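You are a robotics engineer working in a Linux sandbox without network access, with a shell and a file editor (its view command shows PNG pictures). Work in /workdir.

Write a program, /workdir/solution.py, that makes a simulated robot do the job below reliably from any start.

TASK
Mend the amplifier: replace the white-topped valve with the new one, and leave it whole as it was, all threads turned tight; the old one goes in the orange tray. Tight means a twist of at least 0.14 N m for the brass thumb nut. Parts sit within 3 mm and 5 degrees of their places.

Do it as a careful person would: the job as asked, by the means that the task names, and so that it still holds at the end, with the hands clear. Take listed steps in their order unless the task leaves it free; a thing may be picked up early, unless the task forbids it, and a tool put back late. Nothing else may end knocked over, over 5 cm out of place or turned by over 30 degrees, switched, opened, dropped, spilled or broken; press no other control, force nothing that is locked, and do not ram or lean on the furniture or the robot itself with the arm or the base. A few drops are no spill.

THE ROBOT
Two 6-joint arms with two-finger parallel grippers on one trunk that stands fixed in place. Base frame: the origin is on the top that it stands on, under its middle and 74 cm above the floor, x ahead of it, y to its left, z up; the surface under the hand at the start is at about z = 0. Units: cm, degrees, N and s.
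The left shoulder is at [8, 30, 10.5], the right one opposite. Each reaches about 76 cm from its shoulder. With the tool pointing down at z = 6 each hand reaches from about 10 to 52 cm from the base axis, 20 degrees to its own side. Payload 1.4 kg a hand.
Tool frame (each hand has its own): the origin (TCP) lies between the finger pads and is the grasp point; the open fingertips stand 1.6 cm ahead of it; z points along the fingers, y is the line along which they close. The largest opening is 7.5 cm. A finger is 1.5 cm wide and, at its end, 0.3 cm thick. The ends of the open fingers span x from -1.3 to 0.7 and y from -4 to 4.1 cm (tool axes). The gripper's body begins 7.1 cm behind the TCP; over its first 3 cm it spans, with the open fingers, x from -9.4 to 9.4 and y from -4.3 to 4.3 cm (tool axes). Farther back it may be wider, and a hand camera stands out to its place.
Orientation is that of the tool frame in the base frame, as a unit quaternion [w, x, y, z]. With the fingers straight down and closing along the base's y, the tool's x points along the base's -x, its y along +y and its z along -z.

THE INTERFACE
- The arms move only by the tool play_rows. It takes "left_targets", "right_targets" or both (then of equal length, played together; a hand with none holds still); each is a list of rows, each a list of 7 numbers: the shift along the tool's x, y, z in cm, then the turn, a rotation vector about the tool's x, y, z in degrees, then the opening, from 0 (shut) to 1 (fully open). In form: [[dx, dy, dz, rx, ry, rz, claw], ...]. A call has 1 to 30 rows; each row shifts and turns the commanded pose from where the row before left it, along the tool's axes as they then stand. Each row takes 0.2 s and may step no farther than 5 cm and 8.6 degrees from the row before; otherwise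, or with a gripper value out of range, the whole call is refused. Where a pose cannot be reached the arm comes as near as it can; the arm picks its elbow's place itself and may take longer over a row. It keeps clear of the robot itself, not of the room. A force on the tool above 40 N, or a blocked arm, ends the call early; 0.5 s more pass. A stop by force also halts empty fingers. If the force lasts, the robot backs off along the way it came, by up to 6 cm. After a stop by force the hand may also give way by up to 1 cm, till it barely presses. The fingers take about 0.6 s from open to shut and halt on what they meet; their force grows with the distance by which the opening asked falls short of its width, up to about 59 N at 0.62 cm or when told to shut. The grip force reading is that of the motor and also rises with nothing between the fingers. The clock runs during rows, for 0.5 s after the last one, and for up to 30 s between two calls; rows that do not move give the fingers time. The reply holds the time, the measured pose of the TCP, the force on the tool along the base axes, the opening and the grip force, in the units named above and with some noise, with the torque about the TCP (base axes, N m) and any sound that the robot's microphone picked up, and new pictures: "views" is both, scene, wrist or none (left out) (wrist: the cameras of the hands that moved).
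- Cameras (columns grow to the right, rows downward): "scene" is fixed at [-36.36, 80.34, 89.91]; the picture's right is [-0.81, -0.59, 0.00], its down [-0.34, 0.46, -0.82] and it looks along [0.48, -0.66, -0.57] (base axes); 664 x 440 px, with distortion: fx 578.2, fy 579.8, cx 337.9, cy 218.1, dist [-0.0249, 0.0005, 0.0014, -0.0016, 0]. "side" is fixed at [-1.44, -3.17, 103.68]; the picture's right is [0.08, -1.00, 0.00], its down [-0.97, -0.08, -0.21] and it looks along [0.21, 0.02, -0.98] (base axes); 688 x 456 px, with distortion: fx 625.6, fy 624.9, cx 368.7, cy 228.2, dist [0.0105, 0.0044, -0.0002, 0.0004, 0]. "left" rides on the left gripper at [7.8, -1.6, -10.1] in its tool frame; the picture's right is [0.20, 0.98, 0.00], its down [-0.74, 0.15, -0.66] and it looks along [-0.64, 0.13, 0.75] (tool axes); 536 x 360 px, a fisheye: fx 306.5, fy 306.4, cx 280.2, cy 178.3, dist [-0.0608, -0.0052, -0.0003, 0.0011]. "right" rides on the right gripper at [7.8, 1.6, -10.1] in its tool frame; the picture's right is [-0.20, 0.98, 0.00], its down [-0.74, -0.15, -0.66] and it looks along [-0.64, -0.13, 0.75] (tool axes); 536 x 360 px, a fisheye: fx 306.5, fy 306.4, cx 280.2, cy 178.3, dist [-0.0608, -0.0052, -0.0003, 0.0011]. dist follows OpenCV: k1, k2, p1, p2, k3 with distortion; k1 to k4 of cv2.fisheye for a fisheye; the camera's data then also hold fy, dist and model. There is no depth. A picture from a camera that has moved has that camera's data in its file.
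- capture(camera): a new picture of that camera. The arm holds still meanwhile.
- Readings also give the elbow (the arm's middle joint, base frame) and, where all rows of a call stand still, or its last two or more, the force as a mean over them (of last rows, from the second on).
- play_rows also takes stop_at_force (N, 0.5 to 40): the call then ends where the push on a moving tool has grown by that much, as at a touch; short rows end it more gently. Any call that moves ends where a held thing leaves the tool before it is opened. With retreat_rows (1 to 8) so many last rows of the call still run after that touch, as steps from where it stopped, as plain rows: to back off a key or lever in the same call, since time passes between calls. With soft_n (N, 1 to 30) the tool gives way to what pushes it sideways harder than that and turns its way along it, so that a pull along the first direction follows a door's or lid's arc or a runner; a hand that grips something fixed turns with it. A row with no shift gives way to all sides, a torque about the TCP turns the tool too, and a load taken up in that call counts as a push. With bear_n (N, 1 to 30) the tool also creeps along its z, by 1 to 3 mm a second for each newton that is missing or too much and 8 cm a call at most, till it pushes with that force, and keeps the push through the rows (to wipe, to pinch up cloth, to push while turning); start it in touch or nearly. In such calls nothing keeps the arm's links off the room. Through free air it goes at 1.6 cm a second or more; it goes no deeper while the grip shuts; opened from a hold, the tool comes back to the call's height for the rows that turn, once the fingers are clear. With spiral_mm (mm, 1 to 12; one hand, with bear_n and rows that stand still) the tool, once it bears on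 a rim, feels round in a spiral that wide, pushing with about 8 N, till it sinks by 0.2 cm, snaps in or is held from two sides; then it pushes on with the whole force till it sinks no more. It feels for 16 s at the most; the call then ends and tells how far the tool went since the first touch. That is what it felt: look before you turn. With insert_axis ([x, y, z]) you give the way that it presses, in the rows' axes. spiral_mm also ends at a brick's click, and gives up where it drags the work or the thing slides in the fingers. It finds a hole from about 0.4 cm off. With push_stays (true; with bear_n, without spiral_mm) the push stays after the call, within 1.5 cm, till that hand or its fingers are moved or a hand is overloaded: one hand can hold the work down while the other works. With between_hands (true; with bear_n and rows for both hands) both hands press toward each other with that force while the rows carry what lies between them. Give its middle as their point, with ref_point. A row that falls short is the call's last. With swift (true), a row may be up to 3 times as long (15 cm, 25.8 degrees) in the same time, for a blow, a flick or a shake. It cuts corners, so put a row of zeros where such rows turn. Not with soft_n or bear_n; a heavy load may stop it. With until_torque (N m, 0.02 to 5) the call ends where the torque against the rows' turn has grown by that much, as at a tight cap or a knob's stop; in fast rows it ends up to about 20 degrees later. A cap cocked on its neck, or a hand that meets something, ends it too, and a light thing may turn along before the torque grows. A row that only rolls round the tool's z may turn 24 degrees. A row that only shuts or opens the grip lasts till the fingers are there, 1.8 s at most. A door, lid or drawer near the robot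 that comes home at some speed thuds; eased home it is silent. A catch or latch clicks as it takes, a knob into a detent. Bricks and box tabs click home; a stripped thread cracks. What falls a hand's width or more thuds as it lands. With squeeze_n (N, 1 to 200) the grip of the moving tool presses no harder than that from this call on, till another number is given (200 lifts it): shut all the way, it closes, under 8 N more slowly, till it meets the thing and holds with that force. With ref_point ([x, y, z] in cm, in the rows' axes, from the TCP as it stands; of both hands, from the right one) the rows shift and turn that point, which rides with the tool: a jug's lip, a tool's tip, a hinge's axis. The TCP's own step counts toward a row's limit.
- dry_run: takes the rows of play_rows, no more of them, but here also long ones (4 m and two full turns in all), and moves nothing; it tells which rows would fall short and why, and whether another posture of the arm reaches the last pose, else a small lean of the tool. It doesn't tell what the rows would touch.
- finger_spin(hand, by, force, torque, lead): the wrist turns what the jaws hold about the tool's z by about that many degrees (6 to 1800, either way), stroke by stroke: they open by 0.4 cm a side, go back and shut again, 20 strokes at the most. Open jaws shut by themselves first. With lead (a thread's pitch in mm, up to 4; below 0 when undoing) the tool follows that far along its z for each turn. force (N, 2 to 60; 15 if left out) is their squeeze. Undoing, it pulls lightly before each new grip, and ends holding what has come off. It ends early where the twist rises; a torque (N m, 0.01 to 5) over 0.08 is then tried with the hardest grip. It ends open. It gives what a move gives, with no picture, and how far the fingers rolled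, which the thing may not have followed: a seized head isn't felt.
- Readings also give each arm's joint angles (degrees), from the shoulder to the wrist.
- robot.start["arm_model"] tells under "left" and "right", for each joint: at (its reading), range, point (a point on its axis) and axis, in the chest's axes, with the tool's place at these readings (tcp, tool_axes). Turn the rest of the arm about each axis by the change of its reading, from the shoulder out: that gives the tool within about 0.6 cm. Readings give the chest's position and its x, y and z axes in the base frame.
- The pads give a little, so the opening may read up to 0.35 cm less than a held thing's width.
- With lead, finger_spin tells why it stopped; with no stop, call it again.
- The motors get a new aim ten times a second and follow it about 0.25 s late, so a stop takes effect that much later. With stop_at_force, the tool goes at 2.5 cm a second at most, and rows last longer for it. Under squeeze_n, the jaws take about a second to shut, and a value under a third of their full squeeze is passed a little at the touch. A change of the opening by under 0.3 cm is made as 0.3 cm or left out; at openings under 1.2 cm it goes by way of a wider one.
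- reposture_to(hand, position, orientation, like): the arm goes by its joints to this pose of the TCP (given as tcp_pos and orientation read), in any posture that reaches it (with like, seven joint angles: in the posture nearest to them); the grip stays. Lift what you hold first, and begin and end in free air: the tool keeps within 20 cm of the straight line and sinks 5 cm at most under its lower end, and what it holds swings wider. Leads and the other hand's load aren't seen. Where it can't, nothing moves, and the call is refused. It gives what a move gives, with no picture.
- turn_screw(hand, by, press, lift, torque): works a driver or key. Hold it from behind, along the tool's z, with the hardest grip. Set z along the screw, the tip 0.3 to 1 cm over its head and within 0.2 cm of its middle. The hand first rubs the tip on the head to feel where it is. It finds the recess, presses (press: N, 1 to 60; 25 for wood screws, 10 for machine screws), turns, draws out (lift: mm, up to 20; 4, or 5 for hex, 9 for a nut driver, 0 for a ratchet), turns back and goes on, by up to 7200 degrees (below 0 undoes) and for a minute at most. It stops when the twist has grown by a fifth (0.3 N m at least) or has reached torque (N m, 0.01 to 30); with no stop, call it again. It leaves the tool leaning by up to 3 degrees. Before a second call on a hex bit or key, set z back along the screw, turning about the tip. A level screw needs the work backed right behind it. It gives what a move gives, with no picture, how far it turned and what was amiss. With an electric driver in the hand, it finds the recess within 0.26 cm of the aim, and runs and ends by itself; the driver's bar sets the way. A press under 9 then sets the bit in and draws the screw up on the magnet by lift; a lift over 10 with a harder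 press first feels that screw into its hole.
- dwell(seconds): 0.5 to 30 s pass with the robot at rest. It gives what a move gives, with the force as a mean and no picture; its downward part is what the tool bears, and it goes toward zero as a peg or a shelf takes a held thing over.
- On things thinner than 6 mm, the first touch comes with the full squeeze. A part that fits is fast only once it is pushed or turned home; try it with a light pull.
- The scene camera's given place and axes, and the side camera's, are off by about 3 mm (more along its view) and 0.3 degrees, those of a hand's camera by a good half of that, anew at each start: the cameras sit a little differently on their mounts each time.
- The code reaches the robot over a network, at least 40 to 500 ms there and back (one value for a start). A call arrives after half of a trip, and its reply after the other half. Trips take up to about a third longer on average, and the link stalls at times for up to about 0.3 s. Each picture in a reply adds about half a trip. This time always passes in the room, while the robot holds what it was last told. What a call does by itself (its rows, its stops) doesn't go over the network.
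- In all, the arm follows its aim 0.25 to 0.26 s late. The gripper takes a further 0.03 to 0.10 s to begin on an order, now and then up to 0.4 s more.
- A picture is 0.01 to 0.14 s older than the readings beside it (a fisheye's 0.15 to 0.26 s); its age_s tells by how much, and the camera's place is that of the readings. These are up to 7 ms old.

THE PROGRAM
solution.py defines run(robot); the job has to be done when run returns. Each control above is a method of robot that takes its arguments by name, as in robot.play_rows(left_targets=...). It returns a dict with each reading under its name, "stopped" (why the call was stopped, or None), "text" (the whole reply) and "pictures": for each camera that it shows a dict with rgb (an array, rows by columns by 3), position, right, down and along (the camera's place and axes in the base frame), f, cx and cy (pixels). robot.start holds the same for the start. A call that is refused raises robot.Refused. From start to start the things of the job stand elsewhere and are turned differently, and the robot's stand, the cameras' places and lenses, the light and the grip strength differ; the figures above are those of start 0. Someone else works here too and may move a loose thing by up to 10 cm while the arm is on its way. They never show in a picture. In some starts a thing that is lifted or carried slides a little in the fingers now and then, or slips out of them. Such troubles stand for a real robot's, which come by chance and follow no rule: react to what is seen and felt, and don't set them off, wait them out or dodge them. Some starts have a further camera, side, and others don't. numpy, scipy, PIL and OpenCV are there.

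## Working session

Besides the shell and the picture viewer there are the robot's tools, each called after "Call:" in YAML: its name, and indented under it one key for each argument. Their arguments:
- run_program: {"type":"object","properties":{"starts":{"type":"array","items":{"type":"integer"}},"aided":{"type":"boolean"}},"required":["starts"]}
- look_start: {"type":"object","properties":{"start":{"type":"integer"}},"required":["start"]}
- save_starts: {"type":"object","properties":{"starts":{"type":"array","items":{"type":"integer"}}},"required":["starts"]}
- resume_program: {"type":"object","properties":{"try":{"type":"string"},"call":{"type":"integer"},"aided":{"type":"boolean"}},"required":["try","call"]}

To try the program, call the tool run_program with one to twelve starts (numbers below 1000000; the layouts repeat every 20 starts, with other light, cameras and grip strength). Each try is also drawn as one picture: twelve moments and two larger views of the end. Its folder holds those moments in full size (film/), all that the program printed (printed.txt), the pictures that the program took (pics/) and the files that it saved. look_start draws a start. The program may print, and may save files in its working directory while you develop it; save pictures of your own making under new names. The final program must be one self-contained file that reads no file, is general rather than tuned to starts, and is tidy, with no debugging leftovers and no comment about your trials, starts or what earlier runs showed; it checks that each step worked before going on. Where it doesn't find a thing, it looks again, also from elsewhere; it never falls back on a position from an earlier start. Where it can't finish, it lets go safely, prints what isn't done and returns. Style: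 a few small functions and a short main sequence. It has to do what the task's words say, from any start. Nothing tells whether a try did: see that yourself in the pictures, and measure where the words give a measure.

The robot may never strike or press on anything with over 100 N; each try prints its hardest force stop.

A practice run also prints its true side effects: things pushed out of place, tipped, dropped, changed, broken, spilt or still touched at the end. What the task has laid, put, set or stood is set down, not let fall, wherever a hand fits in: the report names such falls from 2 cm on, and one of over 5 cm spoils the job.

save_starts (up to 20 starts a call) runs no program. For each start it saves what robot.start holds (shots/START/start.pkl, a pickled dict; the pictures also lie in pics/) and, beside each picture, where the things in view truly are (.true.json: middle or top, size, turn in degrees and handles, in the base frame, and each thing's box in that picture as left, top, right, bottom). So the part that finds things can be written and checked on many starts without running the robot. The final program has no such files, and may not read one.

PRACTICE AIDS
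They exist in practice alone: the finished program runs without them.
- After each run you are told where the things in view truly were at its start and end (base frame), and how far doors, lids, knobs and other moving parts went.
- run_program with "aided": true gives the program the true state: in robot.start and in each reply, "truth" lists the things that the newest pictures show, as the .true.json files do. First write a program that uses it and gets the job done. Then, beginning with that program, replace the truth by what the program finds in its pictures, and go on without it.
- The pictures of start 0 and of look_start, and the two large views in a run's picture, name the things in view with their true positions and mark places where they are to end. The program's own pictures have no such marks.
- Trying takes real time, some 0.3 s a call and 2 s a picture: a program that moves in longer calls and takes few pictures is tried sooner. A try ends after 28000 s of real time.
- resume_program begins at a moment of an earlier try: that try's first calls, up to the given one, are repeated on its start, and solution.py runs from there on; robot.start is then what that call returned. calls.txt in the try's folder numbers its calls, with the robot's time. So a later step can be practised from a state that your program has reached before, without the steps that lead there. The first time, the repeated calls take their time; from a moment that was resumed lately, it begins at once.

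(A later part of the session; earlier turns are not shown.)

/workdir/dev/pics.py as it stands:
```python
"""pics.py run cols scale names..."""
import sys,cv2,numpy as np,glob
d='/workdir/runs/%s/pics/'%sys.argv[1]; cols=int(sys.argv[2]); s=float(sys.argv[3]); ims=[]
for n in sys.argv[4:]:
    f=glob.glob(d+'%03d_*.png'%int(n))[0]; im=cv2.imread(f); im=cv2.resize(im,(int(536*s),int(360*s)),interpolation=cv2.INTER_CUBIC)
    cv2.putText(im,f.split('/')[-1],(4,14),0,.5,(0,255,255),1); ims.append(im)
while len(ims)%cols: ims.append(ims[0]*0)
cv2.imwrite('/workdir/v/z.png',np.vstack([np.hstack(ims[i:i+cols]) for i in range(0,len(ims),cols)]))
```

Call:
run_program:
  starts: [148,149,150,151,152,153,154,155,156,157,158,159]

```text
start 148: the program ran to its end; ended at 938 s after 499 calls; force stops 0; side effects: none; picture: runs/035_start148/film.png
truly, at the start (base frame, cm): valve amplifier middle [15.3, -2.4, 8.0], turned -85.0 degrees; valve guard middle [12.2, -2.7, 14.1], turned -85.0 degrees; valve middle [11.7, 2.3, 8.8], turned -85.0 degrees; valve middle [24.1, -28.4, 1.5], turned 39.0 degrees; valve middle [12.6, -7.6, 8.8], turned -85.0 degrees; brass thumb nut middle [11.3, 7.0, 15.5], turned -85.0 degrees; brass thumb nut middle [13.0, -12.3, 15.5], turned -85.0 degrees; white-topped valve middle [12.2, -2.7, 8.8], turned -85.0 degrees; orange tray top [32.3, -0.2, 0.4], turned 23.0 degrees; microphone grille middle [32.7, 37.0, 2.4], turned -90.0 degrees; valve holder middle [31.7, -22.0, 1.7], turned 90.0 degrees; blue microphone sleeve middle [32.7, 45.0, 3.3], turned -90.0 degrees; orange rubber damper middle [24.7, 38.0, 0.4], turned -90.0 degrees; yellow foam liner middle [24.7, 45.0, 1.5], turned -90.0 degrees; amplifier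 leaflet middle [51.8, -8.2, 13.3], turned -89.0 degrees; microphone capsule middle [17.7, 38.0, 1.1], turned -90.0 degrees
truly, at the end (base frame, cm): valve amplifier middle [15.3, -2.4, 8.0], turned -85.0 degrees; valve guard middle [23.4, 15.3, 0.7], turned -14.0 degrees; valve middle [11.7, 2.3, 8.8], turned -85.0 degrees; valve middle [24.1, -28.4, 1.5], turned 39.0 degrees; valve middle [12.6, -7.6, 8.8], turned -85.0 degrees; brass thumb nut middle [26.3, 21.4, 0.8], turned -36.0 degrees; brass thumb nut middle [33.2, -38.2, 0.8], turned 162.0 degrees; white-topped valve middle [29.5, 20.9, 1.5], turned 25.0 degrees; orange tray top [32.3, -0.2, 0.4], turned 23.0 degrees; valve holder middle [31.7, -22.0, 1.7], turned 90.0 degrees; microphone grille middle [32.7, 37.0, 2.4], turned -90.0 degrees; amplifier leaflet middle [51.8, -8.2, 13.3], turned -89.0 degrees; orange rubber damper middle [24.7, 38.0, 0.4], turned -90.0 degrees; blue microphone sleeve middle [32.7, 45.0, 3.3], turned -90.0 degrees; microphone capsule middle [17.7, 38.0, 1.1], turned -90.0 degrees; yellow foam liner middle [24.7, 45.0, 1.5], turned -90.0 degrees
truly, parts that move: valve amplifier volume knob turns from -135 (shut) to 135 (open) degrees: 0 at the start, 0 to 0 on the way, -0 at the end
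Mishap at 'put in tray': the tray is not where it was.
Mishap at 'put in tray': the tray is not where it was.
Mishap at 'put in tray': the tray is not where it was.
Mishap at 'put in tray': the tray is not where it was.
Mishap at 'put in tray': the tray is not where it was.
Mishap at 'put in tray': the tray is not where it was.
Mishap at 'put in tray': the tray is not where it was.
Mishap at 'put in tray': the tray is not where it was.
Stopped: 'put in tray' does not succeed. Not done: put the old valve in the tray, plug in the new valve, put the guard on, screw the thumb nuts tight.

start 149: the program ran to its end; ended at 2410 s after 1204 calls; force stops 0; side effects: none; picture: runs/035_start149/film.png
truly, at the start (base frame, cm): valve amplifier middle [17.6, 6.2, 8.0], turned -76.0 degrees; valve guard middle [14.5, 5.5, 14.1], turned -76.0 degrees; valve middle [13.2, 10.3, 8.8], turned -76.0 degrees; valve middle [27.0, -11.9, 1.5], turned -112.0 degrees; valve middle [15.7, 0.6, 8.8], turned -76.0 degrees; brass thumb nut middle [12.0, 14.8, 15.5], turned -76.0 degrees; brass thumb nut middle [16.9, -3.9, 15.5], turned -76.0 degrees; white-topped valve middle [14.5, 5.4, 8.8], turned -76.0 degrees; orange tray top [27.7, 25.0, 0.4], turned -90.0 degrees; valve holder middle [26.7, -17.0, 1.7], turned 90.0 degrees; orange tray middle [27.7, 25.0, 1.4], turned -90.0 degrees; microphone grille middle [27.7, 42.0, 2.4], turned -90.0 degrees; blue microphone sleeve middle [27.7, 50.0, 3.3], turned -90.0 degrees; orange rubber damper middle [19.7, 43.0, 0.4], turned -90.0 degrees; amplifier leaflet middle [44.6, -4.3, 13.3], turned -90.0 degrees; yellow foam liner middle [19.7, 50.0, 1.5], turned -90.0 degrees
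truly, at the end (base frame, cm): valve amplifier middle [17.5, 6.2, 8.0], turned -76.0 degrees; valve guard middle [14.4, 5.3, 14.1], turned -76.0 degrees; valve middle [13.2, 10.3, 8.8], turned -76.0 degrees; valve middle [14.4, 5.4, 8.8], turned -76.0 degrees; valve middle [15.7, 0.6, 8.8], turned -76.0 degrees; brass thumb nut middle [12.0, 14.8, 15.5], turned -102.0 degrees; brass thumb nut middle [16.8, -4.0, 15.5], turned -44.0 degrees; white-topped valve middle [28.0, 25.0, 1.9], turned 90.0 degrees; orange tray top [27.7, 25.0, 0.4], turned -90.0 degrees; orange tray middle [27.7, 25.0, 1.4], turned -90.0 degrees; valve holder middle [26.7, -17.1, 1.7], turned 90.0 degrees; amplifier leaflet middle [44.6, -4.3, 13.3], turned -90.0 degrees; microphone grille middle [27.7, 42.0, 2.4], turned -90.0 degrees; orange rubber damper middle [19.7, 43.0, 0.4], turned -90.0 degrees; blue microphone sleeve middle [27.7, 50.0, 3.3], turned -90.0 degrees; valve amplifier volume knob middle [12.2, -4.2, 2.7], turned to 0.0 degrees (shut -135.0, open 135.0)
truly, parts that move: valve amplifier volume knob turns from -135 (shut) to 135 (open) degrees: 0 at the start, 0 to 0 on the way, 0 at the end
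Mishap at 'put guard on': the guard does not go in.
The new valve is in, the guard is on, both nuts are tight and the old valve lies in the tray.

start 150: the program ran to its end; ended at 1759 s after 808 calls; force stops 0; side effects: none; picture: runs/035_start150/film.png
truly, at the start (base frame, cm): valve amplifier middle [16.5, 2.9, 8.0], turned -95.0 degrees; valve guard middle [13.3, 3.2, 14.1], turned -95.0 degrees; valve middle [13.7, 8.2, 8.8], turned -95.0 degrees; valve middle [31.4, -2.6, 1.5], turned -69.0 degrees; valve middle [12.8, -1.8, 8.8], turned -95.0 degrees; brass thumb nut middle [14.1, 12.9, 15.5], turned -95.0 degrees; brass thumb nut middle [12.4, -6.4, 15.5], turned -95.0 degrees; white-topped valve middle [13.3, 3.2, 8.8], turned -95.0 degrees; orange tray top [27.7, 25.0, 0.4], turned -90.0 degrees; orange tray middle [27.7, 25.0, 1.4], turned -90.0 degrees; microphone grille middle [27.7, 42.0, 2.4], turned -90.0 degrees; valve holder middle [26.7, -17.0, 1.7], turned 90.0 degrees; orange rubber damper middle [19.7, 43.0, 0.4], turned -90.0 degrees; blue microphone sleeve middle [27.7, 50.0, 3.3], turned -90.0 degrees; microphone capsule middle [12.7, 43.0, 1.1], turned -90.0 degrees; yellow foam liner middle [19.7, 50.0, 1.5], turned -90.0 degrees
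truly, at the end (base frame, cm): valve amplifier middle [16.5, 2.9, 8.0], turned -95.0 degrees; valve guard middle [13.2, 3.3, 14.1], turned -95.0 degrees; valve middle [13.7, 8.2, 8.8], turned -95.0 degrees; valve middle [13.3, 3.2, 8.8], turned -95.0 degrees; valve middle [12.8, -1.8, 8.8], turned -95.0 degrees; brass thumb nut middle [14.1, 12.9, 15.5], turned -27.0 degrees; brass thumb nut middle [12.4, -6.4, 15.5], turned -162.0 degrees; white-topped valve middle [27.5, 25.3, 1.9], turned -69.0 degrees; orange tray top [27.7, 25.0, 0.4], turned -90.0 degrees; orange tray middle [27.7, 25.0, 1.4], turned -90.0 degrees; valve holder middle [26.7, -17.0, 1.7], turned 90.0 degrees; amplifier leaflet middle [47.6, 4.0, 13.3], turned -90.0 degrees; microphone grille middle [27.7, 42.0, 2.4], turned -90.0 degrees; orange rubber damper middle [19.7, 43.0, 0.4], turned -90.0 degrees; blue microphone sleeve middle [27.7, 50.0, 3.3], turned -90.0 degrees; microphone capsule middle [12.7, 43.0, 1.1], turned -90.0 degrees
truly, parts that move: valve amplifier volume knob turns from -135 (shut) to 135 (open) degrees: 0 at the start, 0 to 0 on the way, -0 at the end
Mishap at 'take off': the thumb nut slipped out of the fingers.
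Mishap at 'put guard on': the guard slipped out of the fingers.
The new valve is in, the guard is on, both nuts are tight and the old valve lies in the tray.

start 151: the program ran to its end; ended at 1798 s after 957 calls; force stops 0; side effects: none; picture: runs/035_start151/film.png
truly, at the start (base frame, cm): valve amplifier middle [26.6, 5.9, 8.0], turned -142.0 degrees; valve guard middle [24.6, 8.4, 14.1], turned -142.0 degrees; valve middle [28.5, 11.5, 8.8], turned -142.0 degrees; valve middle [27.5, -16.4, 1.5], turned -156.0 degrees; valve middle [20.6, 5.3, 8.8], turned -142.0 degrees; brass thumb nut middle [32.2, 14.4, 15.5], turned -142.0 degrees; brass thumb nut middle [16.9, 2.4, 15.5], turned -142.0 degrees; white-topped valve middle [24.6, 8.4, 8.8], turned -142.0 degrees; orange tray top [37.7, 30.0, 0.4], turned -90.0 degrees; orange tray middle [37.7, 30.0, 1.4], turned -90.0 degrees; microphone grille middle [37.7, 47.0, 2.4], turned -90.0 degrees; valve holder middle [36.7, -12.0, 1.7], turned 90.0 degrees; orange rubber damper middle [29.7, 48.0, 0.4], turned -90.0 degrees; blue microphone sleeve middle [37.7, 55.0, 3.3], turned -90.0 degrees; microphone capsule middle [22.7, 48.0, 1.1], turned -90.0 degrees; yellow foam liner middle [29.7, 55.0, 1.5], turned -90.0 degrees
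truly, at the end (base frame, cm): valve amplifier middle [26.5, 5.9, 8.0], turned -142.0 degrees; valve guard middle [24.6, 8.4, 14.1], turned -142.0 degrees; valve middle [28.5, 11.5, 8.8], turned -142.0 degrees; valve middle [24.6, 8.4, 8.8], turned -142.0 degrees; valve middle [20.6, 5.3, 8.8], turned -142.0 degrees; brass thumb nut middle [32.2, 14.4, 15.5], turned 114.0 degrees; brass thumb nut middle [16.9, 2.4, 15.5], turned 124.0 degrees; white-topped valve middle [38.3, 30.7, 1.9], turned -69.0 degrees; orange tray middle [37.7, 30.0, 1.4], turned -90.0 degrees; valve holder middle [36.7, -12.0, 1.7], turned 90.0 degrees; valve amplifier volume knob middle [14.8, 6.6, 2.7], turned to -0.0 degrees (shut -135.0, open 135.0); microphone grille middle [37.7, 47.0, 2.4], turned -90.0 degrees; orange rubber damper middle [29.7, 48.0, 0.4], turned -90.0 degrees; microphone capsule middle [22.7, 48.0, 1.1], turned -90.0 degrees; amplifier leaflet middle [56.0, -0.1, 13.3], turned -87.0 degrees; green circuit board middle [24.0, -52.0, 2.9], turned -90.0 degrees
truly, parts that move: valve amplifier volume knob turns from -135 (shut) to 135 (open) degrees: 0 at the start, 0 to 0 on the way, -0 at the end
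Mishap at 'take off': the thumb nut slipped out of the fingers.
Mishap at 'take off': the thumb nut slipped out of the fingers.
Mishap at 'take off': the left arm was stopped on its way.
The new valve is in, the guard is on, both nuts are tight and the old valve lies in the tray.

start 152: the program ran to its end; ended at 1511 s after 916 calls; force stops 0; side effects: none; picture: runs/035_start152/film.png
truly, at the start (base frame, cm): valve amplifier middle [22.6, 8.1, 8.0], turned -67.0 degrees; valve guard middle [19.6, 6.9, 14.1], turned -67.0 degrees; valve middle [17.7, 11.4, 8.8], turned -67.0 degrees; valve middle [44.9, -11.5, 1.5], turned 148.0 degrees; valve middle [21.6, 2.3, 8.8], turned -67.0 degrees; brass thumb nut middle [15.8, 15.8, 15.5], turned -67.0 degrees; brass thumb nut middle [23.5, -2.1, 15.5], turned -67.0 degrees; white-topped valve middle [19.6, 6.9, 8.8], turned -67.0 degrees; orange tray top [32.7, 30.0, 0.4], turned -90.0 degrees; orange tray middle [32.7, 30.0, 1.4], turned -90.0 degrees; amplifier leaflet middle [51.8, 17.6, 13.3], turned -88.0 degrees; microphone grille middle [32.7, 47.0, 2.4], turned -90.0 degrees; valve holder middle [31.7, -12.0, 1.7], turned 90.0 degrees; orange rubber damper middle [24.7, 48.0, 0.4], turned -90.0 degrees; blue microphone sleeve middle [32.7, 55.0, 3.3], turned -90.0 degrees; microphone capsule middle [17.7, 48.0, 1.1], turned -90.0 degrees
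truly, at the end (base frame, cm): valve amplifier middle [22.6, 8.1, 8.0], turned -67.0 degrees; valve guard middle [19.5, 6.9, 14.1], turned -67.0 degrees; valve middle [17.6, 11.5, 8.8], turned -67.0 degrees; valve middle [19.6, 6.8, 8.8], turned -67.0 degrees; valve middle [21.6, 2.3, 8.8], turned -67.0 degrees; brass thumb nut middle [15.8, 15.8, 15.5], turned 87.0 degrees; brass thumb nut middle [23.5, -2.1, 15.5], turned -80.0 degrees; white-topped valve middle [32.7, 30.2, 1.9], turned 119.0 degrees; orange tray top [32.7, 30.0, 0.4], turned -90.0 degrees; valve holder middle [31.7, -12.0, 1.7], turned 90.0 degrees; amplifier leaflet middle [51.8, 17.6, 13.3], turned -88.0 degrees; orange tray middle [32.7, 30.0, 1.4], turned -90.0 degrees; valve amplifier volume knob middle [18.9, -3.0, 2.7], turned to 0.0 degrees (shut -135.0, open 135.0); microphone grille middle [32.7, 47.0, 2.4], turned -90.0 degrees; orange rubber damper middle [24.7, 48.0, 0.4], turned -90.0 degrees; microphone capsule middle [17.7, 48.0, 1.1], turned -90.0 degrees
truly, parts that move: valve amplifier volume knob turns from -135 (shut) to 135 (open) degrees: 0 at the start, 0 to 0 on the way, 0 at the end
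Mishap at 'put guard on': the guard is not where it was.
The new valve is in, the guard is on, both nuts are tight and the old valve lies in the tray.

start 153: the program ran to its end; ended at 1300 s after 797 calls; force stops 0; side effects: none; picture: runs/035_start153/film.png
truly, at the start (base frame, cm): valve amplifier middle [31.5, -3.6, 8.0], turned -79.0 degrees; valve guard middle [28.3, -4.2, 14.1], turned -79.0 degrees; valve middle [27.4, 0.7, 8.8], turned -79.0 degrees; valve middle [46.7, -7.9, 1.5], turned 26.0 degrees; valve middle [29.3, -9.1, 8.8], turned -79.0 degrees; brass thumb nut middle [26.5, 5.3, 15.5], turned -79.0 degrees; brass thumb nut middle [30.2, -13.7, 15.5], turned -79.0 degrees; white-topped valve middle [28.3, -4.2, 8.8], turned -79.0 degrees; orange tray top [42.7, 20.0, 0.4], turned -90.0 degrees; microphone grille middle [42.7, 37.0, 2.4], turned -90.0 degrees; valve holder middle [41.7, -22.0, 1.7], turned 90.0 degrees; orange tray middle [42.7, 20.0, 1.4], turned -90.0 degrees; orange rubber damper middle [34.7, 38.0, 0.4], turned -90.0 degrees; blue microphone sleeve middle [42.7, 45.0, 3.3], turned -90.0 degrees; microphone capsule middle [27.7, 38.0, 1.1], turned -90.0 degrees; yellow foam liner middle [34.7, 45.0, 1.5], turned -90.0 degrees
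truly, at the end (base frame, cm): valve amplifier middle [31.5, -3.6, 8.0], turned -79.0 degrees; valve guard middle [28.3, -4.2, 14.1], turned -79.0 degrees; valve middle [27.4, 0.7, 8.8], turned -79.0 degrees; valve middle [28.3, -4.2, 8.8], turned -79.0 degrees; valve middle [29.3, -9.1, 8.8], turned -79.0 degrees; brass thumb nut middle [26.4, 5.3, 15.5], turned 14.0 degrees; brass thumb nut middle [30.2, -13.7, 15.5], turned 20.0 degrees; white-topped valve middle [43.8, 20.0, 1.9], turned 88.0 degrees; orange tray top [42.7, 20.0, 0.4], turned -90.0 degrees; valve amplifier volume knob middle [25.6, -13.7, 2.7], turned to 0.0 degrees (shut -135.0, open 135.0); valve holder middle [41.7, -22.0, 1.7], turned 90.0 degrees; orange tray middle [42.7, 20.0, 1.4], turned -90.0 degrees; microphone capsule middle [27.7, 38.0, 1.1], turned -90.0 degrees; microphone grille middle [42.7, 37.0, 2.4], turned -90.0 degrees; orange rubber damper middle [34.7, 38.0, 0.4], turned -90.0 degrees; yellow foam liner middle [34.7, 45.0, 1.5], turned -90.0 degrees
truly, parts that move: valve amplifier volume knob turns from -135 (shut) to 135 (open) degrees: 0 at the start, 0 to 0 on the way, 0 at the end
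The new valve is in, the guard is on, both nuts are tight and the old valve lies in the tray.

start 154: the program ran to its end; ended at 1631 s after 1005 calls; force stops 0; side effects: none; picture: runs/035_start154/film.png
truly, at the start (base frame, cm): valve amplifier middle [22.8, 5.2, 8.0], turned -95.0 degrees; valve guard middle [19.6, 5.5, 14.1], turned -95.0 degrees; valve middle [20.1, 10.5, 8.8], turned -95.0 degrees; valve middle [34.7, -11.1, 1.5], turned -150.0 degrees; valve middle [19.1, 0.6, 8.8], turned -95.0 degrees; brass thumb nut middle [20.5, 15.2, 15.5], turned -95.0 degrees; brass thumb nut middle [18.7, -4.1, 15.5], turned -95.0 degrees; white-topped valve middle [19.6, 5.5, 8.8], turned -95.0 degrees; orange tray top [25.5, 23.1, 0.4], turned 93.0 degrees; microphone grille middle [32.7, 42.0, 2.4], turned -90.0 degrees; valve holder middle [31.7, -17.0, 1.7], turned 90.0 degrees; orange tray middle [25.5, 23.1, 1.4], turned 93.0 degrees; orange rubber damper middle [24.7, 43.0, 0.4], turned -90.0 degrees; blue microphone sleeve middle [32.7, 50.0, 3.3], turned -90.0 degrees; yellow foam liner middle [24.7, 50.0, 1.5], turned -90.0 degrees; microphone capsule middle [17.7, 43.0, 1.1], turned -90.0 degrees
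truly, at the end (base frame, cm): valve amplifier middle [22.8, 5.2, 8.0], turned -95.0 degrees; valve guard middle [19.5, 5.5, 14.1], turned -96.0 degrees; valve middle [20.0, 10.5, 8.8], turned -95.0 degrees; valve middle [19.6, 5.5, 8.8], turned -96.0 degrees; valve middle [19.1, 0.6, 8.8], turned -95.0 degrees; brass thumb nut middle [20.5, 15.2, 15.5], turned -112.0 degrees; brass thumb nut middle [18.7, -4.1, 15.5], turned -132.0 degrees; white-topped valve middle [25.5, 22.9, 1.9], turned -111.0 degrees; orange tray top [25.5, 23.1, 0.4], turned 92.0 degrees; valve holder middle [31.7, -17.0, 1.7], turned 90.0 degrees; orange tray middle [25.5, 23.1, 1.4], turned 92.0 degrees; microphone grille middle [32.7, 42.0, 2.4], turned -90.0 degrees; orange rubber damper middle [24.7, 43.0, 0.4], turned -90.0 degrees; amplifier leaflet middle [51.5, -0.3, 13.3], turned -92.0 degrees; microphone capsule middle [17.7, 43.0, 1.1], turned -90.0 degrees; blue microphone sleeve middle [32.7, 50.0, 3.3], turned -90.0 degrees
truly, parts that move: valve amplifier volume knob turns from -135 (shut) to 135 (open) degrees: 0 at the start, 0 to 0 on the way, 0 at the end
Mishap at 'put guard on': the left arm is held up.
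Mishap at 'put guard on': the guard does not go in.
The new valve is in, the guard is on, both nuts are tight and the old valve lies in the tray.

start 155: the program ran to its end; ended at 1396 s after 760 calls; force stops 0; side effects: none; picture: runs/035_start155/film.png
truly, at the start (base frame, cm): valve amplifier middle [19.6, 1.4, 8.0], turned -76.0 degrees; valve guard middle [16.5, 0.7, 14.1], turned -76.0 degrees; valve middle [15.4, 5.5, 8.8], turned -76.0 degrees; valve middle [21.2, -21.7, 1.5], turned 118.0 degrees; valve middle [17.7, -4.2, 8.8], turned -76.0 degrees; brass thumb nut middle [14.3, 10.1, 15.5], turned -76.0 degrees; brass thumb nut middle [18.8, -8.7, 15.5], turned -76.0 degrees; white-topped valve middle [16.5, 0.7, 8.8], turned -76.0 degrees; orange tray top [35.3, 8.8, 0.4], turned 175.0 degrees; microphone grille middle [32.7, 37.0, 2.4], turned -90.0 degrees; valve holder middle [31.7, -22.0, 1.7], turned 90.0 degrees; blue microphone sleeve middle [32.7, 45.0, 3.3], turned -90.0 degrees; orange rubber damper middle [24.7, 38.0, 0.4], turned -90.0 degrees; yellow foam liner middle [24.7, 45.0, 1.5], turned -90.0 degrees; orange tray middle [35.3, 8.8, 1.4], turned 175.0 degrees; microphone capsule middle [17.7, 38.0, 1.1], turned -90.0 degrees
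truly, at the end (base frame, cm): valve amplifier middle [19.6, 1.4, 8.0], turned -77.0 degrees; valve guard middle [16.5, 0.6, 14.1], turned -77.0 degrees; valve middle [15.3, 5.6, 8.8], turned -77.0 degrees; valve middle [16.5, 0.7, 8.8], turned -77.0 degrees; valve middle [17.7, -4.2, 8.8], turned -77.0 degrees; brass thumb nut middle [14.3, 10.1, 15.5], turned -53.0 degrees; brass thumb nut middle [18.8, -8.7, 15.5], turned 72.0 degrees; white-topped valve middle [34.0, 7.6, 1.9], turned -163.0 degrees; orange tray top [35.3, 8.8, 0.4], turned 175.0 degrees; valve holder middle [31.7, -22.0, 1.7], turned 90.0 degrees; microphone grille middle [32.7, 37.0, 2.4], turned -90.0 degrees; valve amplifier volume knob middle [14.2, -8.9, 2.7], turned to 0.0 degrees (shut -135.0, open 135.0); orange tray middle [35.3, 8.8, 1.4], turned 175.0 degrees; orange rubber damper middle [24.7, 38.0, 0.4], turned -90.0 degrees; blue microphone sleeve middle [32.7, 45.0, 3.3], turned -90.0 degrees; amplifier leaflet middle [53.4, -4.3, 13.3], turned -90.0 degrees
truly, parts that move: valve amplifier volume knob turns from -135 (shut) to 135 (open) degrees: 0 at the start, 0 to 0 on the way, 0 at the end
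The new valve is in, the guard is on, both nuts are tight and the old valve lies in the tray.

start 156: the program ran to its end; ended at 1249 s after 812 calls; force stops 0; side effects: none; picture: runs/035_start156/film.png
truly, at the start (base frame, cm): valve amplifier middle [27.7, -0.4, 8.0], turned -89.0 degrees; valve guard middle [24.5, -0.4, 14.1], turned -89.0 degrees; valve middle [24.4, 4.6, 8.8], turned -89.0 degrees; valve middle [33.6, -18.3, 1.5], turned 44.0 degrees; valve middle [24.6, -5.4, 8.8], turned -89.0 degrees; brass thumb nut middle [24.3, 9.3, 15.5], turned -89.0 degrees; brass thumb nut middle [24.7, -10.1, 15.5], turned -89.0 degrees; white-topped valve middle [24.5, -0.4, 8.8], turned -89.0 degrees; orange tray top [42.7, 10.0, 0.4], turned -90.0 degrees; microphone grille middle [42.7, 27.0, 2.4], turned -90.0 degrees; blue microphone sleeve middle [42.7, 35.0, 3.3], turned -90.0 degrees; valve holder middle [41.7, -32.0, 1.7], turned 90.0 degrees; orange rubber damper middle [34.7, 28.0, 0.4], turned -90.0 degrees; yellow foam liner middle [34.7, 35.0, 1.5], turned -90.0 degrees; microphone capsule middle [27.7, 28.0, 1.1], turned -90.0 degrees; stand stem middle [27.7, 35.0, 2.4], turned -90.0 degrees
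truly, at the end (base frame, cm): valve amplifier middle [27.7, -0.4, 8.0], turned -89.0 degrees; valve guard middle [24.5, -0.4, 14.1], turned -89.0 degrees; valve middle [24.4, 4.6, 8.8], turned -89.0 degrees; valve middle [24.5, -0.4, 8.8], turned -89.0 degrees; valve middle [24.6, -5.4, 8.8], turned -89.0 degrees; brass thumb nut middle [24.3, 9.3, 15.5], turned 37.0 degrees; brass thumb nut middle [24.7, -10.1, 15.5], turned -114.0 degrees; white-topped valve middle [43.8, 10.4, 1.9], turned 69.0 degrees; orange tray top [42.9, 10.2, 0.4], turned -90.0 degrees; microphone capsule middle [27.7, 28.0, 1.1], turned -90.0 degrees; microphone grille middle [42.7, 27.0, 2.4], turned -90.0 degrees; valve holder middle [41.7, -32.0, 1.7], turned 90.0 degrees; orange rubber damper middle [34.7, 28.0, 0.4], turned -90.0 degrees; yellow foam liner middle [34.7, 35.0, 1.5], turned -90.0 degrees; valve amplifier volume knob middle [20.1, -9.3, 2.7], turned to 0.0 degrees (shut -135.0, open 135.0); stand stem middle [27.7, 35.0, 2.4], turned -90.0 degrees
truly, parts that move: valve amplifier volume knob turns from -135 (shut) to 135 (open) degrees: 0 at the start, 0 to 0 on the way, 0 at the end
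The new valve is in, the guard is on, both nuts are tight and the old valve lies in the tray.

start 157: the program ran to its end; ended at 1430 s after 853 calls; force stops 1, the hardest at 40 N; side effects: none; picture: runs/035_start157/film.png
truly, at the start (base frame, cm): valve amplifier middle [27.7, -1.1, 8.0], turned -96.0 degrees; valve guard middle [24.5, -0.7, 14.1], turned -96.0 degrees; valve middle [25.0, 4.3, 8.8], turned -96.0 degrees; valve middle [42.7, -1.8, 1.5], turned -23.0 degrees; valve middle [23.9, -5.7, 8.8], turned -96.0 degrees; brass thumb nut middle [25.5, 8.9, 15.5], turned -96.0 degrees; brass thumb nut middle [23.4, -10.4, 15.5], turned -96.0 degrees; white-topped valve middle [24.5, -0.7, 8.8], turned -96.0 degrees; orange tray top [44.0, 20.0, 0.4], turned 177.0 degrees; orange tray middle [44.0, 20.0, 1.4], turned 177.0 degrees; microphone grille middle [42.7, 47.0, 2.4], turned -90.0 degrees; valve holder middle [41.7, -12.0, 1.7], turned 90.0 degrees; orange rubber damper middle [34.7, 48.0, 0.4], turned -90.0 degrees; microphone capsule middle [27.7, 48.0, 1.1], turned -90.0 degrees; green circuit board middle [29.0, -52.0, 2.9], turned -90.0 degrees; blue microphone sleeve middle [42.7, 55.0, 3.3], turned -90.0 degrees
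truly, at the end (base frame, cm): valve amplifier middle [27.7, -1.1, 8.0], turned -96.0 degrees; valve guard middle [24.4, -0.7, 14.1], turned -96.0 degrees; valve middle [25.0, 4.3, 8.8], turned -96.0 degrees; valve middle [24.5, -0.7, 8.8], turned -97.0 degrees; valve middle [23.9, -5.7, 8.8], turned -96.0 degrees; brass thumb nut middle [25.5, 8.9, 15.5], turned -3.0 degrees; brass thumb nut middle [23.4, -10.4, 15.5], turned 70.0 degrees; white-topped valve middle [44.0, 18.8, 1.9], turned -12.0 degrees; orange tray top [44.0, 20.0, 0.4], turned 177.0 degrees; valve holder middle [41.7, -12.0, 1.7], turned 90.0 degrees; orange tray middle [44.0, 20.0, 1.4], turned 177.0 degrees; valve amplifier volume knob middle [19.0, -9.0, 2.7], turned to 0.0 degrees (shut -135.0, open 135.0); microphone capsule middle [27.7, 48.0, 1.1], turned -90.0 degrees; microphone grille middle [42.7, 47.0, 2.4], turned -90.0 degrees; orange rubber damper middle [34.7, 48.0, 0.4], turned -90.0 degrees; green circuit board middle [29.0, -52.0, 2.9], turned -90.0 degrees
truly, parts that move: valve amplifier volume knob turns from -135 (shut) to 135 (open) degrees: 0 at the start, 0 to 0 on the way, 0 at the end
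Mishap at 'put guard on': the guard is not where it was.
The new valve is in, the guard is on, both nuts are tight and the old valve lies in the tray.

start 158: the program ran to its end; ended at 1239 s after 686 calls; force stops 0; side effects: none; picture: runs/035_start158/film.png
truly, at the start (base frame, cm): valve amplifier middle [26.6, 0.5, 8.0], turned -63.0 degrees; valve guard middle [23.8, -1.0, 14.1], turned -63.0 degrees; valve middle [21.5, 3.5, 8.8], turned -63.0 degrees; valve middle [44.7, -1.7, 1.5], turned -40.0 degrees; valve middle [26.1, -5.4, 8.8], turned -63.0 degrees; brass thumb nut middle [19.4, 7.7, 15.5], turned -63.0 degrees; brass thumb nut middle [28.2, -9.6, 15.5], turned -63.0 degrees; white-topped valve middle [23.8, -1.0, 8.8], turned -63.0 degrees; orange tray top [42.7, 20.0, 0.4], turned -90.0 degrees; microphone grille middle [42.7, 37.0, 2.4], turned -90.0 degrees; valve holder middle [41.7, -22.0, 1.7], turned 90.0 degrees; orange tray middle [42.7, 20.0, 1.4], turned -90.0 degrees; orange rubber damper middle [34.7, 38.0, 0.4], turned -90.0 degrees; blue microphone sleeve middle [42.7, 45.0, 3.3], turned -90.0 degrees; microphone capsule middle [27.7, 38.0, 1.1], turned -90.0 degrees; yellow foam liner middle [34.7, 45.0, 1.5], turned -90.0 degrees
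truly, at the end (base frame, cm): valve amplifier middle [26.6, 0.5, 8.0], turned -63.0 degrees; valve guard middle [23.8, -0.9, 14.1], turned -63.0 degrees; valve middle [21.5, 3.5, 8.8], turned -63.0 degrees; valve middle [23.8, -1.0, 8.8], turned -63.0 degrees; valve middle [26.0, -5.4, 8.8], turned -63.0 degrees; brass thumb nut middle [19.4, 7.7, 15.5], turned -6.0 degrees; brass thumb nut middle [28.2, -9.6, 15.5], turned 133.0 degrees; white-topped valve middle [43.3, 20.5, 1.9], turned -116.0 degrees; orange tray top [42.7, 20.0, 0.4], turned -90.0 degrees; valve holder middle [41.7, -22.0, 1.7], turned 90.0 degrees; valve amplifier volume knob middle [23.7, -10.9, 2.7], turned to -0.0 degrees (shut -135.0, open 135.0); orange tray middle [42.7, 20.0, 1.4], turned -90.0 degrees; microphone capsule middle [27.7, 38.0, 1.1], turned -90.0 degrees; microphone grille middle [42.7, 37.0, 2.4], turned -90.0 degrees; orange rubber damper middle [34.7, 38.0, 0.4], turned -90.0 degrees; yellow foam liner middle [34.7, 45.0, 1.5], turned -90.0 degrees
truly, parts that move: valve amplifier volume knob turns from -135 (shut) to 135 (open) degrees: 0 at the start, 0 to 0 on the way, -0 at the end
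The new valve is in, the guard is on, both nuts are tight and the old valve lies in the tray.

start 159: the program ran to its end; ended at 1521 s after 934 calls; force stops 0; side effects: none; picture: runs/035_start159/film.png
truly, at the start (base frame, cm): valve amplifier middle [22.3, -7.5, 8.0], turned -129.0 degrees; valve guard middle [19.8, -5.5, 14.1], turned -129.0 degrees; valve middle [22.9, -1.6, 8.8], turned -129.0 degrees; valve middle [40.1, -10.6, 1.5], turned -134.0 degrees; valve middle [16.6, -9.3, 8.8], turned -129.0 degrees; brass thumb nut middle [25.9, 2.1, 15.5], turned -129.0 degrees; brass thumb nut middle [13.7, -13.0, 15.5], turned -129.0 degrees; white-topped valve middle [19.8, -5.5, 8.8], turned -129.0 degrees; orange tray top [37.7, 15.0, 0.4], turned -90.0 degrees; microphone grille middle [37.7, 32.0, 2.4], turned -90.0 degrees; valve holder middle [36.7, -27.0, 1.7], turned 90.0 degrees; blue microphone sleeve middle [37.7, 40.0, 3.3], turned -90.0 degrees; orange rubber damper middle [29.7, 33.0, 0.4], turned -90.0 degrees; yellow foam liner middle [29.7, 40.0, 1.5], turned -90.0 degrees; orange tray middle [37.7, 15.0, 1.4], turned -90.0 degrees; microphone capsule middle [22.7, 33.0, 1.1], turned -90.0 degrees
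truly, at the end (base frame, cm): valve amplifier middle [22.2, -7.5, 8.0], turned -129.0 degrees; valve guard middle [19.7, -5.5, 14.1], turned -129.0 degrees; valve middle [22.9, -1.6, 8.8], turned -129.0 degrees; valve middle [19.8, -5.5, 8.8], turned -129.0 degrees; valve middle [16.6, -9.3, 8.8], turned -129.0 degrees; brass thumb nut middle [25.9, 2.1, 15.5], turned -58.0 degrees; brass thumb nut middle [13.7, -13.0, 15.5], turned 15.0 degrees; white-topped valve middle [38.7, 15.9, 1.9], turned -70.0 degrees; orange tray top [37.7, 15.0, 0.4], turned -90.0 degrees; valve holder middle [36.7, -27.0, 1.7], turned 90.0 degrees; microphone grille middle [37.7, 32.0, 2.4], turned -90.0 degrees; microphone capsule middle [22.7, 33.0, 1.1], turned -90.0 degrees; orange rubber damper middle [29.7, 33.0, 0.4], turned -90.0 degrees; orange tray middle [37.7, 15.0, 1.4], turned -90.0 degrees; blue microphone sleeve middle [37.7, 40.0, 3.3], turned -90.0 degrees; yellow foam liner middle [29.7, 40.0, 1.5], turned -90.0 degrees
truly, parts that move: valve amplifier volume knob turns from -135 (shut) to 135 (open) degrees: 0 at the start, 0 to 0 on the way, -0 at the end
Mishap at 'plug in': the left arm was stopped on its way.
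Mishap at 'put nut on': the right arm was stopped on its way.
The new valve is in, the guard is on, both nuts are tight and the old valve lies in the tray.
```

```bash
cd /workdir
md5sum solution.py; ls runs/035_start148/pics/*.png | xargs -n1 basename | sort -n | tail -75 | tr '\n' ' '
```

```text
8c024e084aa6861873ce493ecbd67862  solution.py
403_right.png 405_right.png 408_right.png 411_left.png 412_left.png 417_scene.png 418_side.png 419_scene.png 420_side.png 421_scene.png 422_side.png 424_right.png 426_right.png 429_left.png 430_left.png 434_scene.png 435_side.png 436_scene.png 437_side.png 438_scene.png 439_side.png 441_right.png 443_right.png 446_left.png 447_left.png 451_scene.png 452_side.png 454_scene.png 455_side.png 456_scene.png 457_side.png 459_right.png 461_right.png 464_left.png 465_left.png 469_scene.png 470_side.png 471_scene.png 472_side.png 473_scene.png 474_side.png 476_right.png 478_right.png 480_right.png 483_left.png 484_left.png 488_scene.png 489_side.png 490_scene.png 491_side.png 492_scene.png 493_side.png 495_right.png 497_right.png 500_left.png 501_left.png 505_scene.png 506_side.png 508_scene.png 509_side.png 510_scene.png 511_side.png 513_right.png 515_right.png 518_left.png 519_left.png 520_scene.png 521_side.png 523_left.png 528_scene.png 529_side.png 531_left.png 533_left.png 535_left.png 538_right.png 
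```

View /workdir/runs/035_start148/film.png

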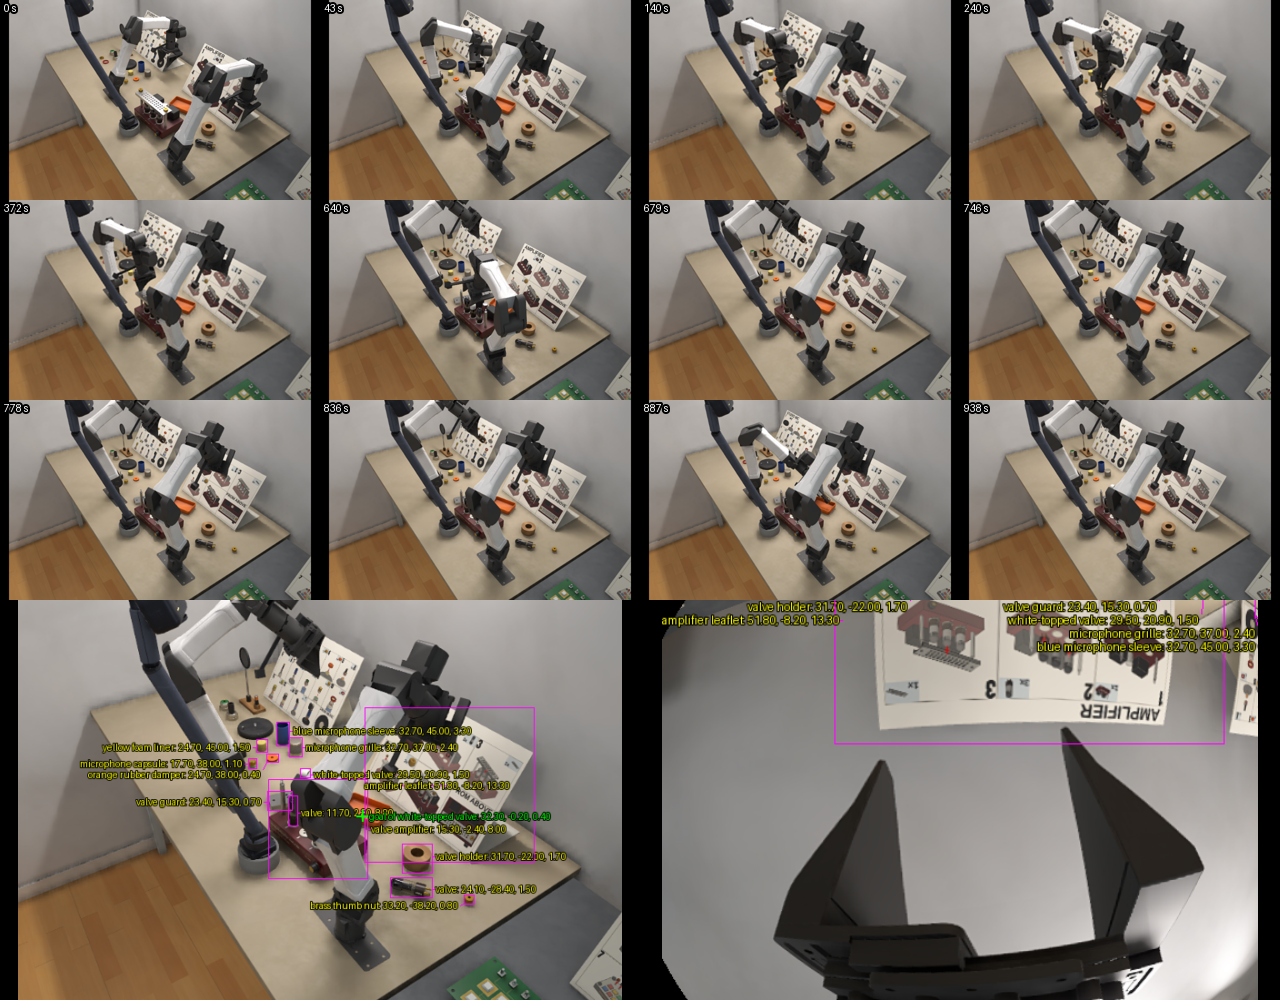

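```bash
cd /workdir; md5sum solution.py final_034.py; ls src; wc -l src/*.py solution.py; ls runs/035_start148; python3 dev/pics.py 035_start148 2 1.0 411 412 429 430
```

```text
8c024e084aa6861873ce493ecbd67862  solution.py
8c024e084aa6861873ce493ecbd67862  final_034.py
a_geom.py
b_shapes.py
c_vision.py
d_kin.py
e_arm.py
f_colour.py
g_world.py
h_find.py
i_handle.py
j_nuts.py
k_job.py
    85 src/a_geom.py
   148 src/b_shapes.py
   265 src/c_vision.py
    66 src/d_kin.py
   241 src/e_arm.py
   121 src/f_colour.py
   184 src/g_world.py
   256 src/h_find.py
   333 src/i_handle.py
   119 src/j_nuts.py
   172 src/k_job.py
  1968 solution.py
  3958 total
calls.txt
film
film.png
pics
printed.txt
solution.py
```

```bash
cd /workdir; cat runs/035_start148/printed.txt | head -50; grep -n "def confirm" -A45 src/*.py; grep -n "def put_in_tray" -A45 src/*.py
```

```text
Mishap at 'put in tray': the tray is not where it was.
Mishap at 'put in tray': the tray is not where it was.
Mishap at 'put in tray': the tray is not where it was.
Mishap at 'put in tray': the tray is not where it was.
Mishap at 'put in tray': the tray is not where it was.
Mishap at 'put in tray': the tray is not where it was.
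Mishap at 'put in tray': the tray is not where it was.
Mishap at 'put in tray': the tray is not where it was.
Stopped: 'put in tray' does not succeed. Not done: put the old valve in the tray, plug in the new valve, put the guard on, screw the thumb nuts tight.
src/g_world.py:139:    def confirm(self, arm, thing):
src/g_world.py-140-        """Look at a thing again, together with the amplifier. Returns all that was seen."""
src/g_world.py-141-        view, guesses = self.view(arm.camera), []
src/g_world.py-142-        for loose in {self.amplifier, self.guard} & set(self.assembly()):
src/g_world.py-143-            loose.loosen(FLAT * 0.015)
src/g_world.py-144-        saved = self.belief.save()
src/g_world.py-145-        for much in (0.3, 9):
src/g_world.py-146-            self.belief.restore(saved)
src/g_world.py-147-            self.doubt(thing, much)
src/g_world.py-148-            seen = self.match(view, self.assembly() + [thing])
src/g_world.py-149-            guesses.append((seen.get(thing, 0) - 0.015 * much, seen, self.belief.save()))
src/g_world.py-150-            if guesses[0][0] > 0.85:
src/g_world.py-151-                break
src/g_world.py-152-        _, seen, saved = max(guesses, key=lambda guess: guess[0])
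src/g_world.py-153-        self.belief.restore(saved)
src/g_world.py-154-        if thing not in seen:
src/g_world.py-155-            raise Failed(f"the {thing.name} is not where it was")
src/g_world.py-156-        return seen
src/g_world.py-157-
src/g_world.py-158-    def chart(self, views):
src/g_world.py-159-        """Map all that is neither bare table nor a known thing as clutter."""
src/g_world.py-160-        for view in views:
src/g_world.py-161-            self.heights = carve(self.heights, view)
src/g_world.py-162-        self.heights[self.distance(GRID[::2, ::2] + UP * 1.5, clutter=False) < 1.5] = 0
src/g_world.py-163-        free = np.arange(45) >= ndimage.grey_opening(self.heights, 2)[..., None]
src/g_world.py-164-        self.clutter = ndimage.distance_transform_edt(free) - 0.5
src/g_world.py-165-
src/g_world.py-166-    def avoid(self, points):
src/g_world.py-167-        """Map the table under these points as clutter, though no view has shown any there."""
src/g_world.py-168-        self.heights = np.maximum(self.heights, 6 * (norm(GRID[::2, ::2, None, :2] - points[:, :2]).min(-1) < 2))
src/g_world.py-169-        self.chart([])
src/g_world.py-170-
src/g_world.py-171-    def distance(self, points, ignore=(), clutter=True):
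src/g_world.py-172-        """How far points are from the things and the clutter."""
src/g_world.py-173-        flat = points.reshape(-1, 3)
src/g_world.py-174-        least = ndimage.map_coordinates(self.clutter, (flat - GRID[0, 0]).T, order=1, mode="nearest") + 50 * (not clutter)
src/g_world.py-175-        for thing in self.placed():
src/g_world.py-176-            if thing not in ignore:
src/g_world.py-177-                local = apply(inv(thing.pose()), flat)
src/g_world.py-178-                close = np.flatnonzero(np.einsum("ij,ij->i", local, local) < (norm(thing.corners()).max() + 7) ** 2)
src/g_world.py-179-                for solid in (s for s in thing.solids if s.hard and len(close)):
src/g_world.py-180-                    near = close[norm(local[close] - solid.centre) < solid.radius + 7]
src/g_world.py-181-                    least[near] = np.minimum(least[near], solid.distance(local[near]))
src/g_world.py-182-        return least.reshape(points.shape[:-1])
src/g_world.py-183-
src/g_world.py-184-
src/k_job.py:27:def put_in_tray(world, valve):
src/k_job.py-28-    """Pull the old valve and lay it in the tray."""
src/k_job.py-29-    def places():
src/k_job.py-30-        return world.tray.pose() @ [laid(valve, turned(yaw) @ pose(r=(0, -slope, 0)) @ valve.rests[0] @ turned(roll), TRAY_FLOOR)
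src/k_job.py-31-                                    for yaw in (-110, -90, -70, 70, 90, 110) for slope in SLOPES for roll in AROUND]
src/k_job.py-32-
src/k_job.py-33-    def liking(goals, grips):
src/k_job.py-34-        return -3 * goals[..., 2, 2]
src/k_job.py-35-
src/k_job.py-36-    if valve.parent is not world.tray:
src/k_job.py-37-        arm, place = bring(world, valve, places(), valve.grips, liking)
src/k_job.py-38-        place = inv(world.tray.pose()) @ place
src/k_job.py-39-        carry(arm, world.tray.pose() @ place)
src/k_job.py-40-        world.tray.loosen(ASKEW * 0.2)
src/k_job.py-41-        world.confirm(arm, world.tray)
src/k_job.py-42-        set_down(arm, world.tray.pose() @ place)
src/k_job.py-43-        find_again(world, valve)
src/k_job.py-44-        if valve.parent is not world.tray:
src/k_job.py-45-            raise Failed("the old valve did not stay in the tray")
src/k_job.py-46-
src/k_job.py-47-
src/k_job.py-48-def plug_in(world, valve):
src/k_job.py-49-    """Set the new valve's pins in the free socket and push until it is home."""
src/k_job.py-50-    def liking(goals, grips):
src/k_job.py-51-        return steep(goals, grips) - abs(grips[:, 1, 0])
src/k_job.py-52-
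src/k_job.py-53-    seat = valve.seat = world.old.seat
src/k_job.py-54-    grips = grips_at(UP * 7.3, range(-45, 46, 15), (10, 16, 22, 28))
src/k_job.py-55-    arm, _ = bring(world, valve, world.amplifier.pose() @ [seat], grips, liking)
src/k_job.py-56-    lower_onto(arm, seat, PIN_LENGTH, PIN_LENGTH - 0.17)
src/k_job.py-57-    for force in range(4, 34, 4):
src/k_job.py-58-        arm.press(holding(arm, world.amplifier.pose() @ seat), valve.relative()[:3, 3], -force)
src/k_job.py-59-        if misfit(arm, valve, seat)[2, 3] < 0.2:
src/k_job.py-60-            break
src/k_job.py-61-    arm.press(holding(arm, world.amplifier.pose() @ seat), valve.relative()[:3, 3], -force - 3)
src/k_job.py-62-    arm.press(arm.tool(), PAD, 0)
src/k_job.py-63-    leave_seated(arm, seat)
src/k_job.py-64-
src/k_job.py-65-
src/k_job.py-66-def put_guard_on(world, guard):
src/k_job.py-67-    seat = guard.seat
src/k_job.py-68-    arm, _ = bring(world, guard, world.amplifier.pose() @ [seat], guard.grips, steep)
src/k_job.py-69-    lower_onto(arm, seat, STUD_Z - GUARD_Z + 0.2, 1.1)
src/k_job.py-70-    arm.slide(holding(arm, world.amplifier.pose() @ raised(seat, -0.1)), 0.2)
src/k_job.py-71-    leave_seated(arm, seat)
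src/k_job.py-72-
```

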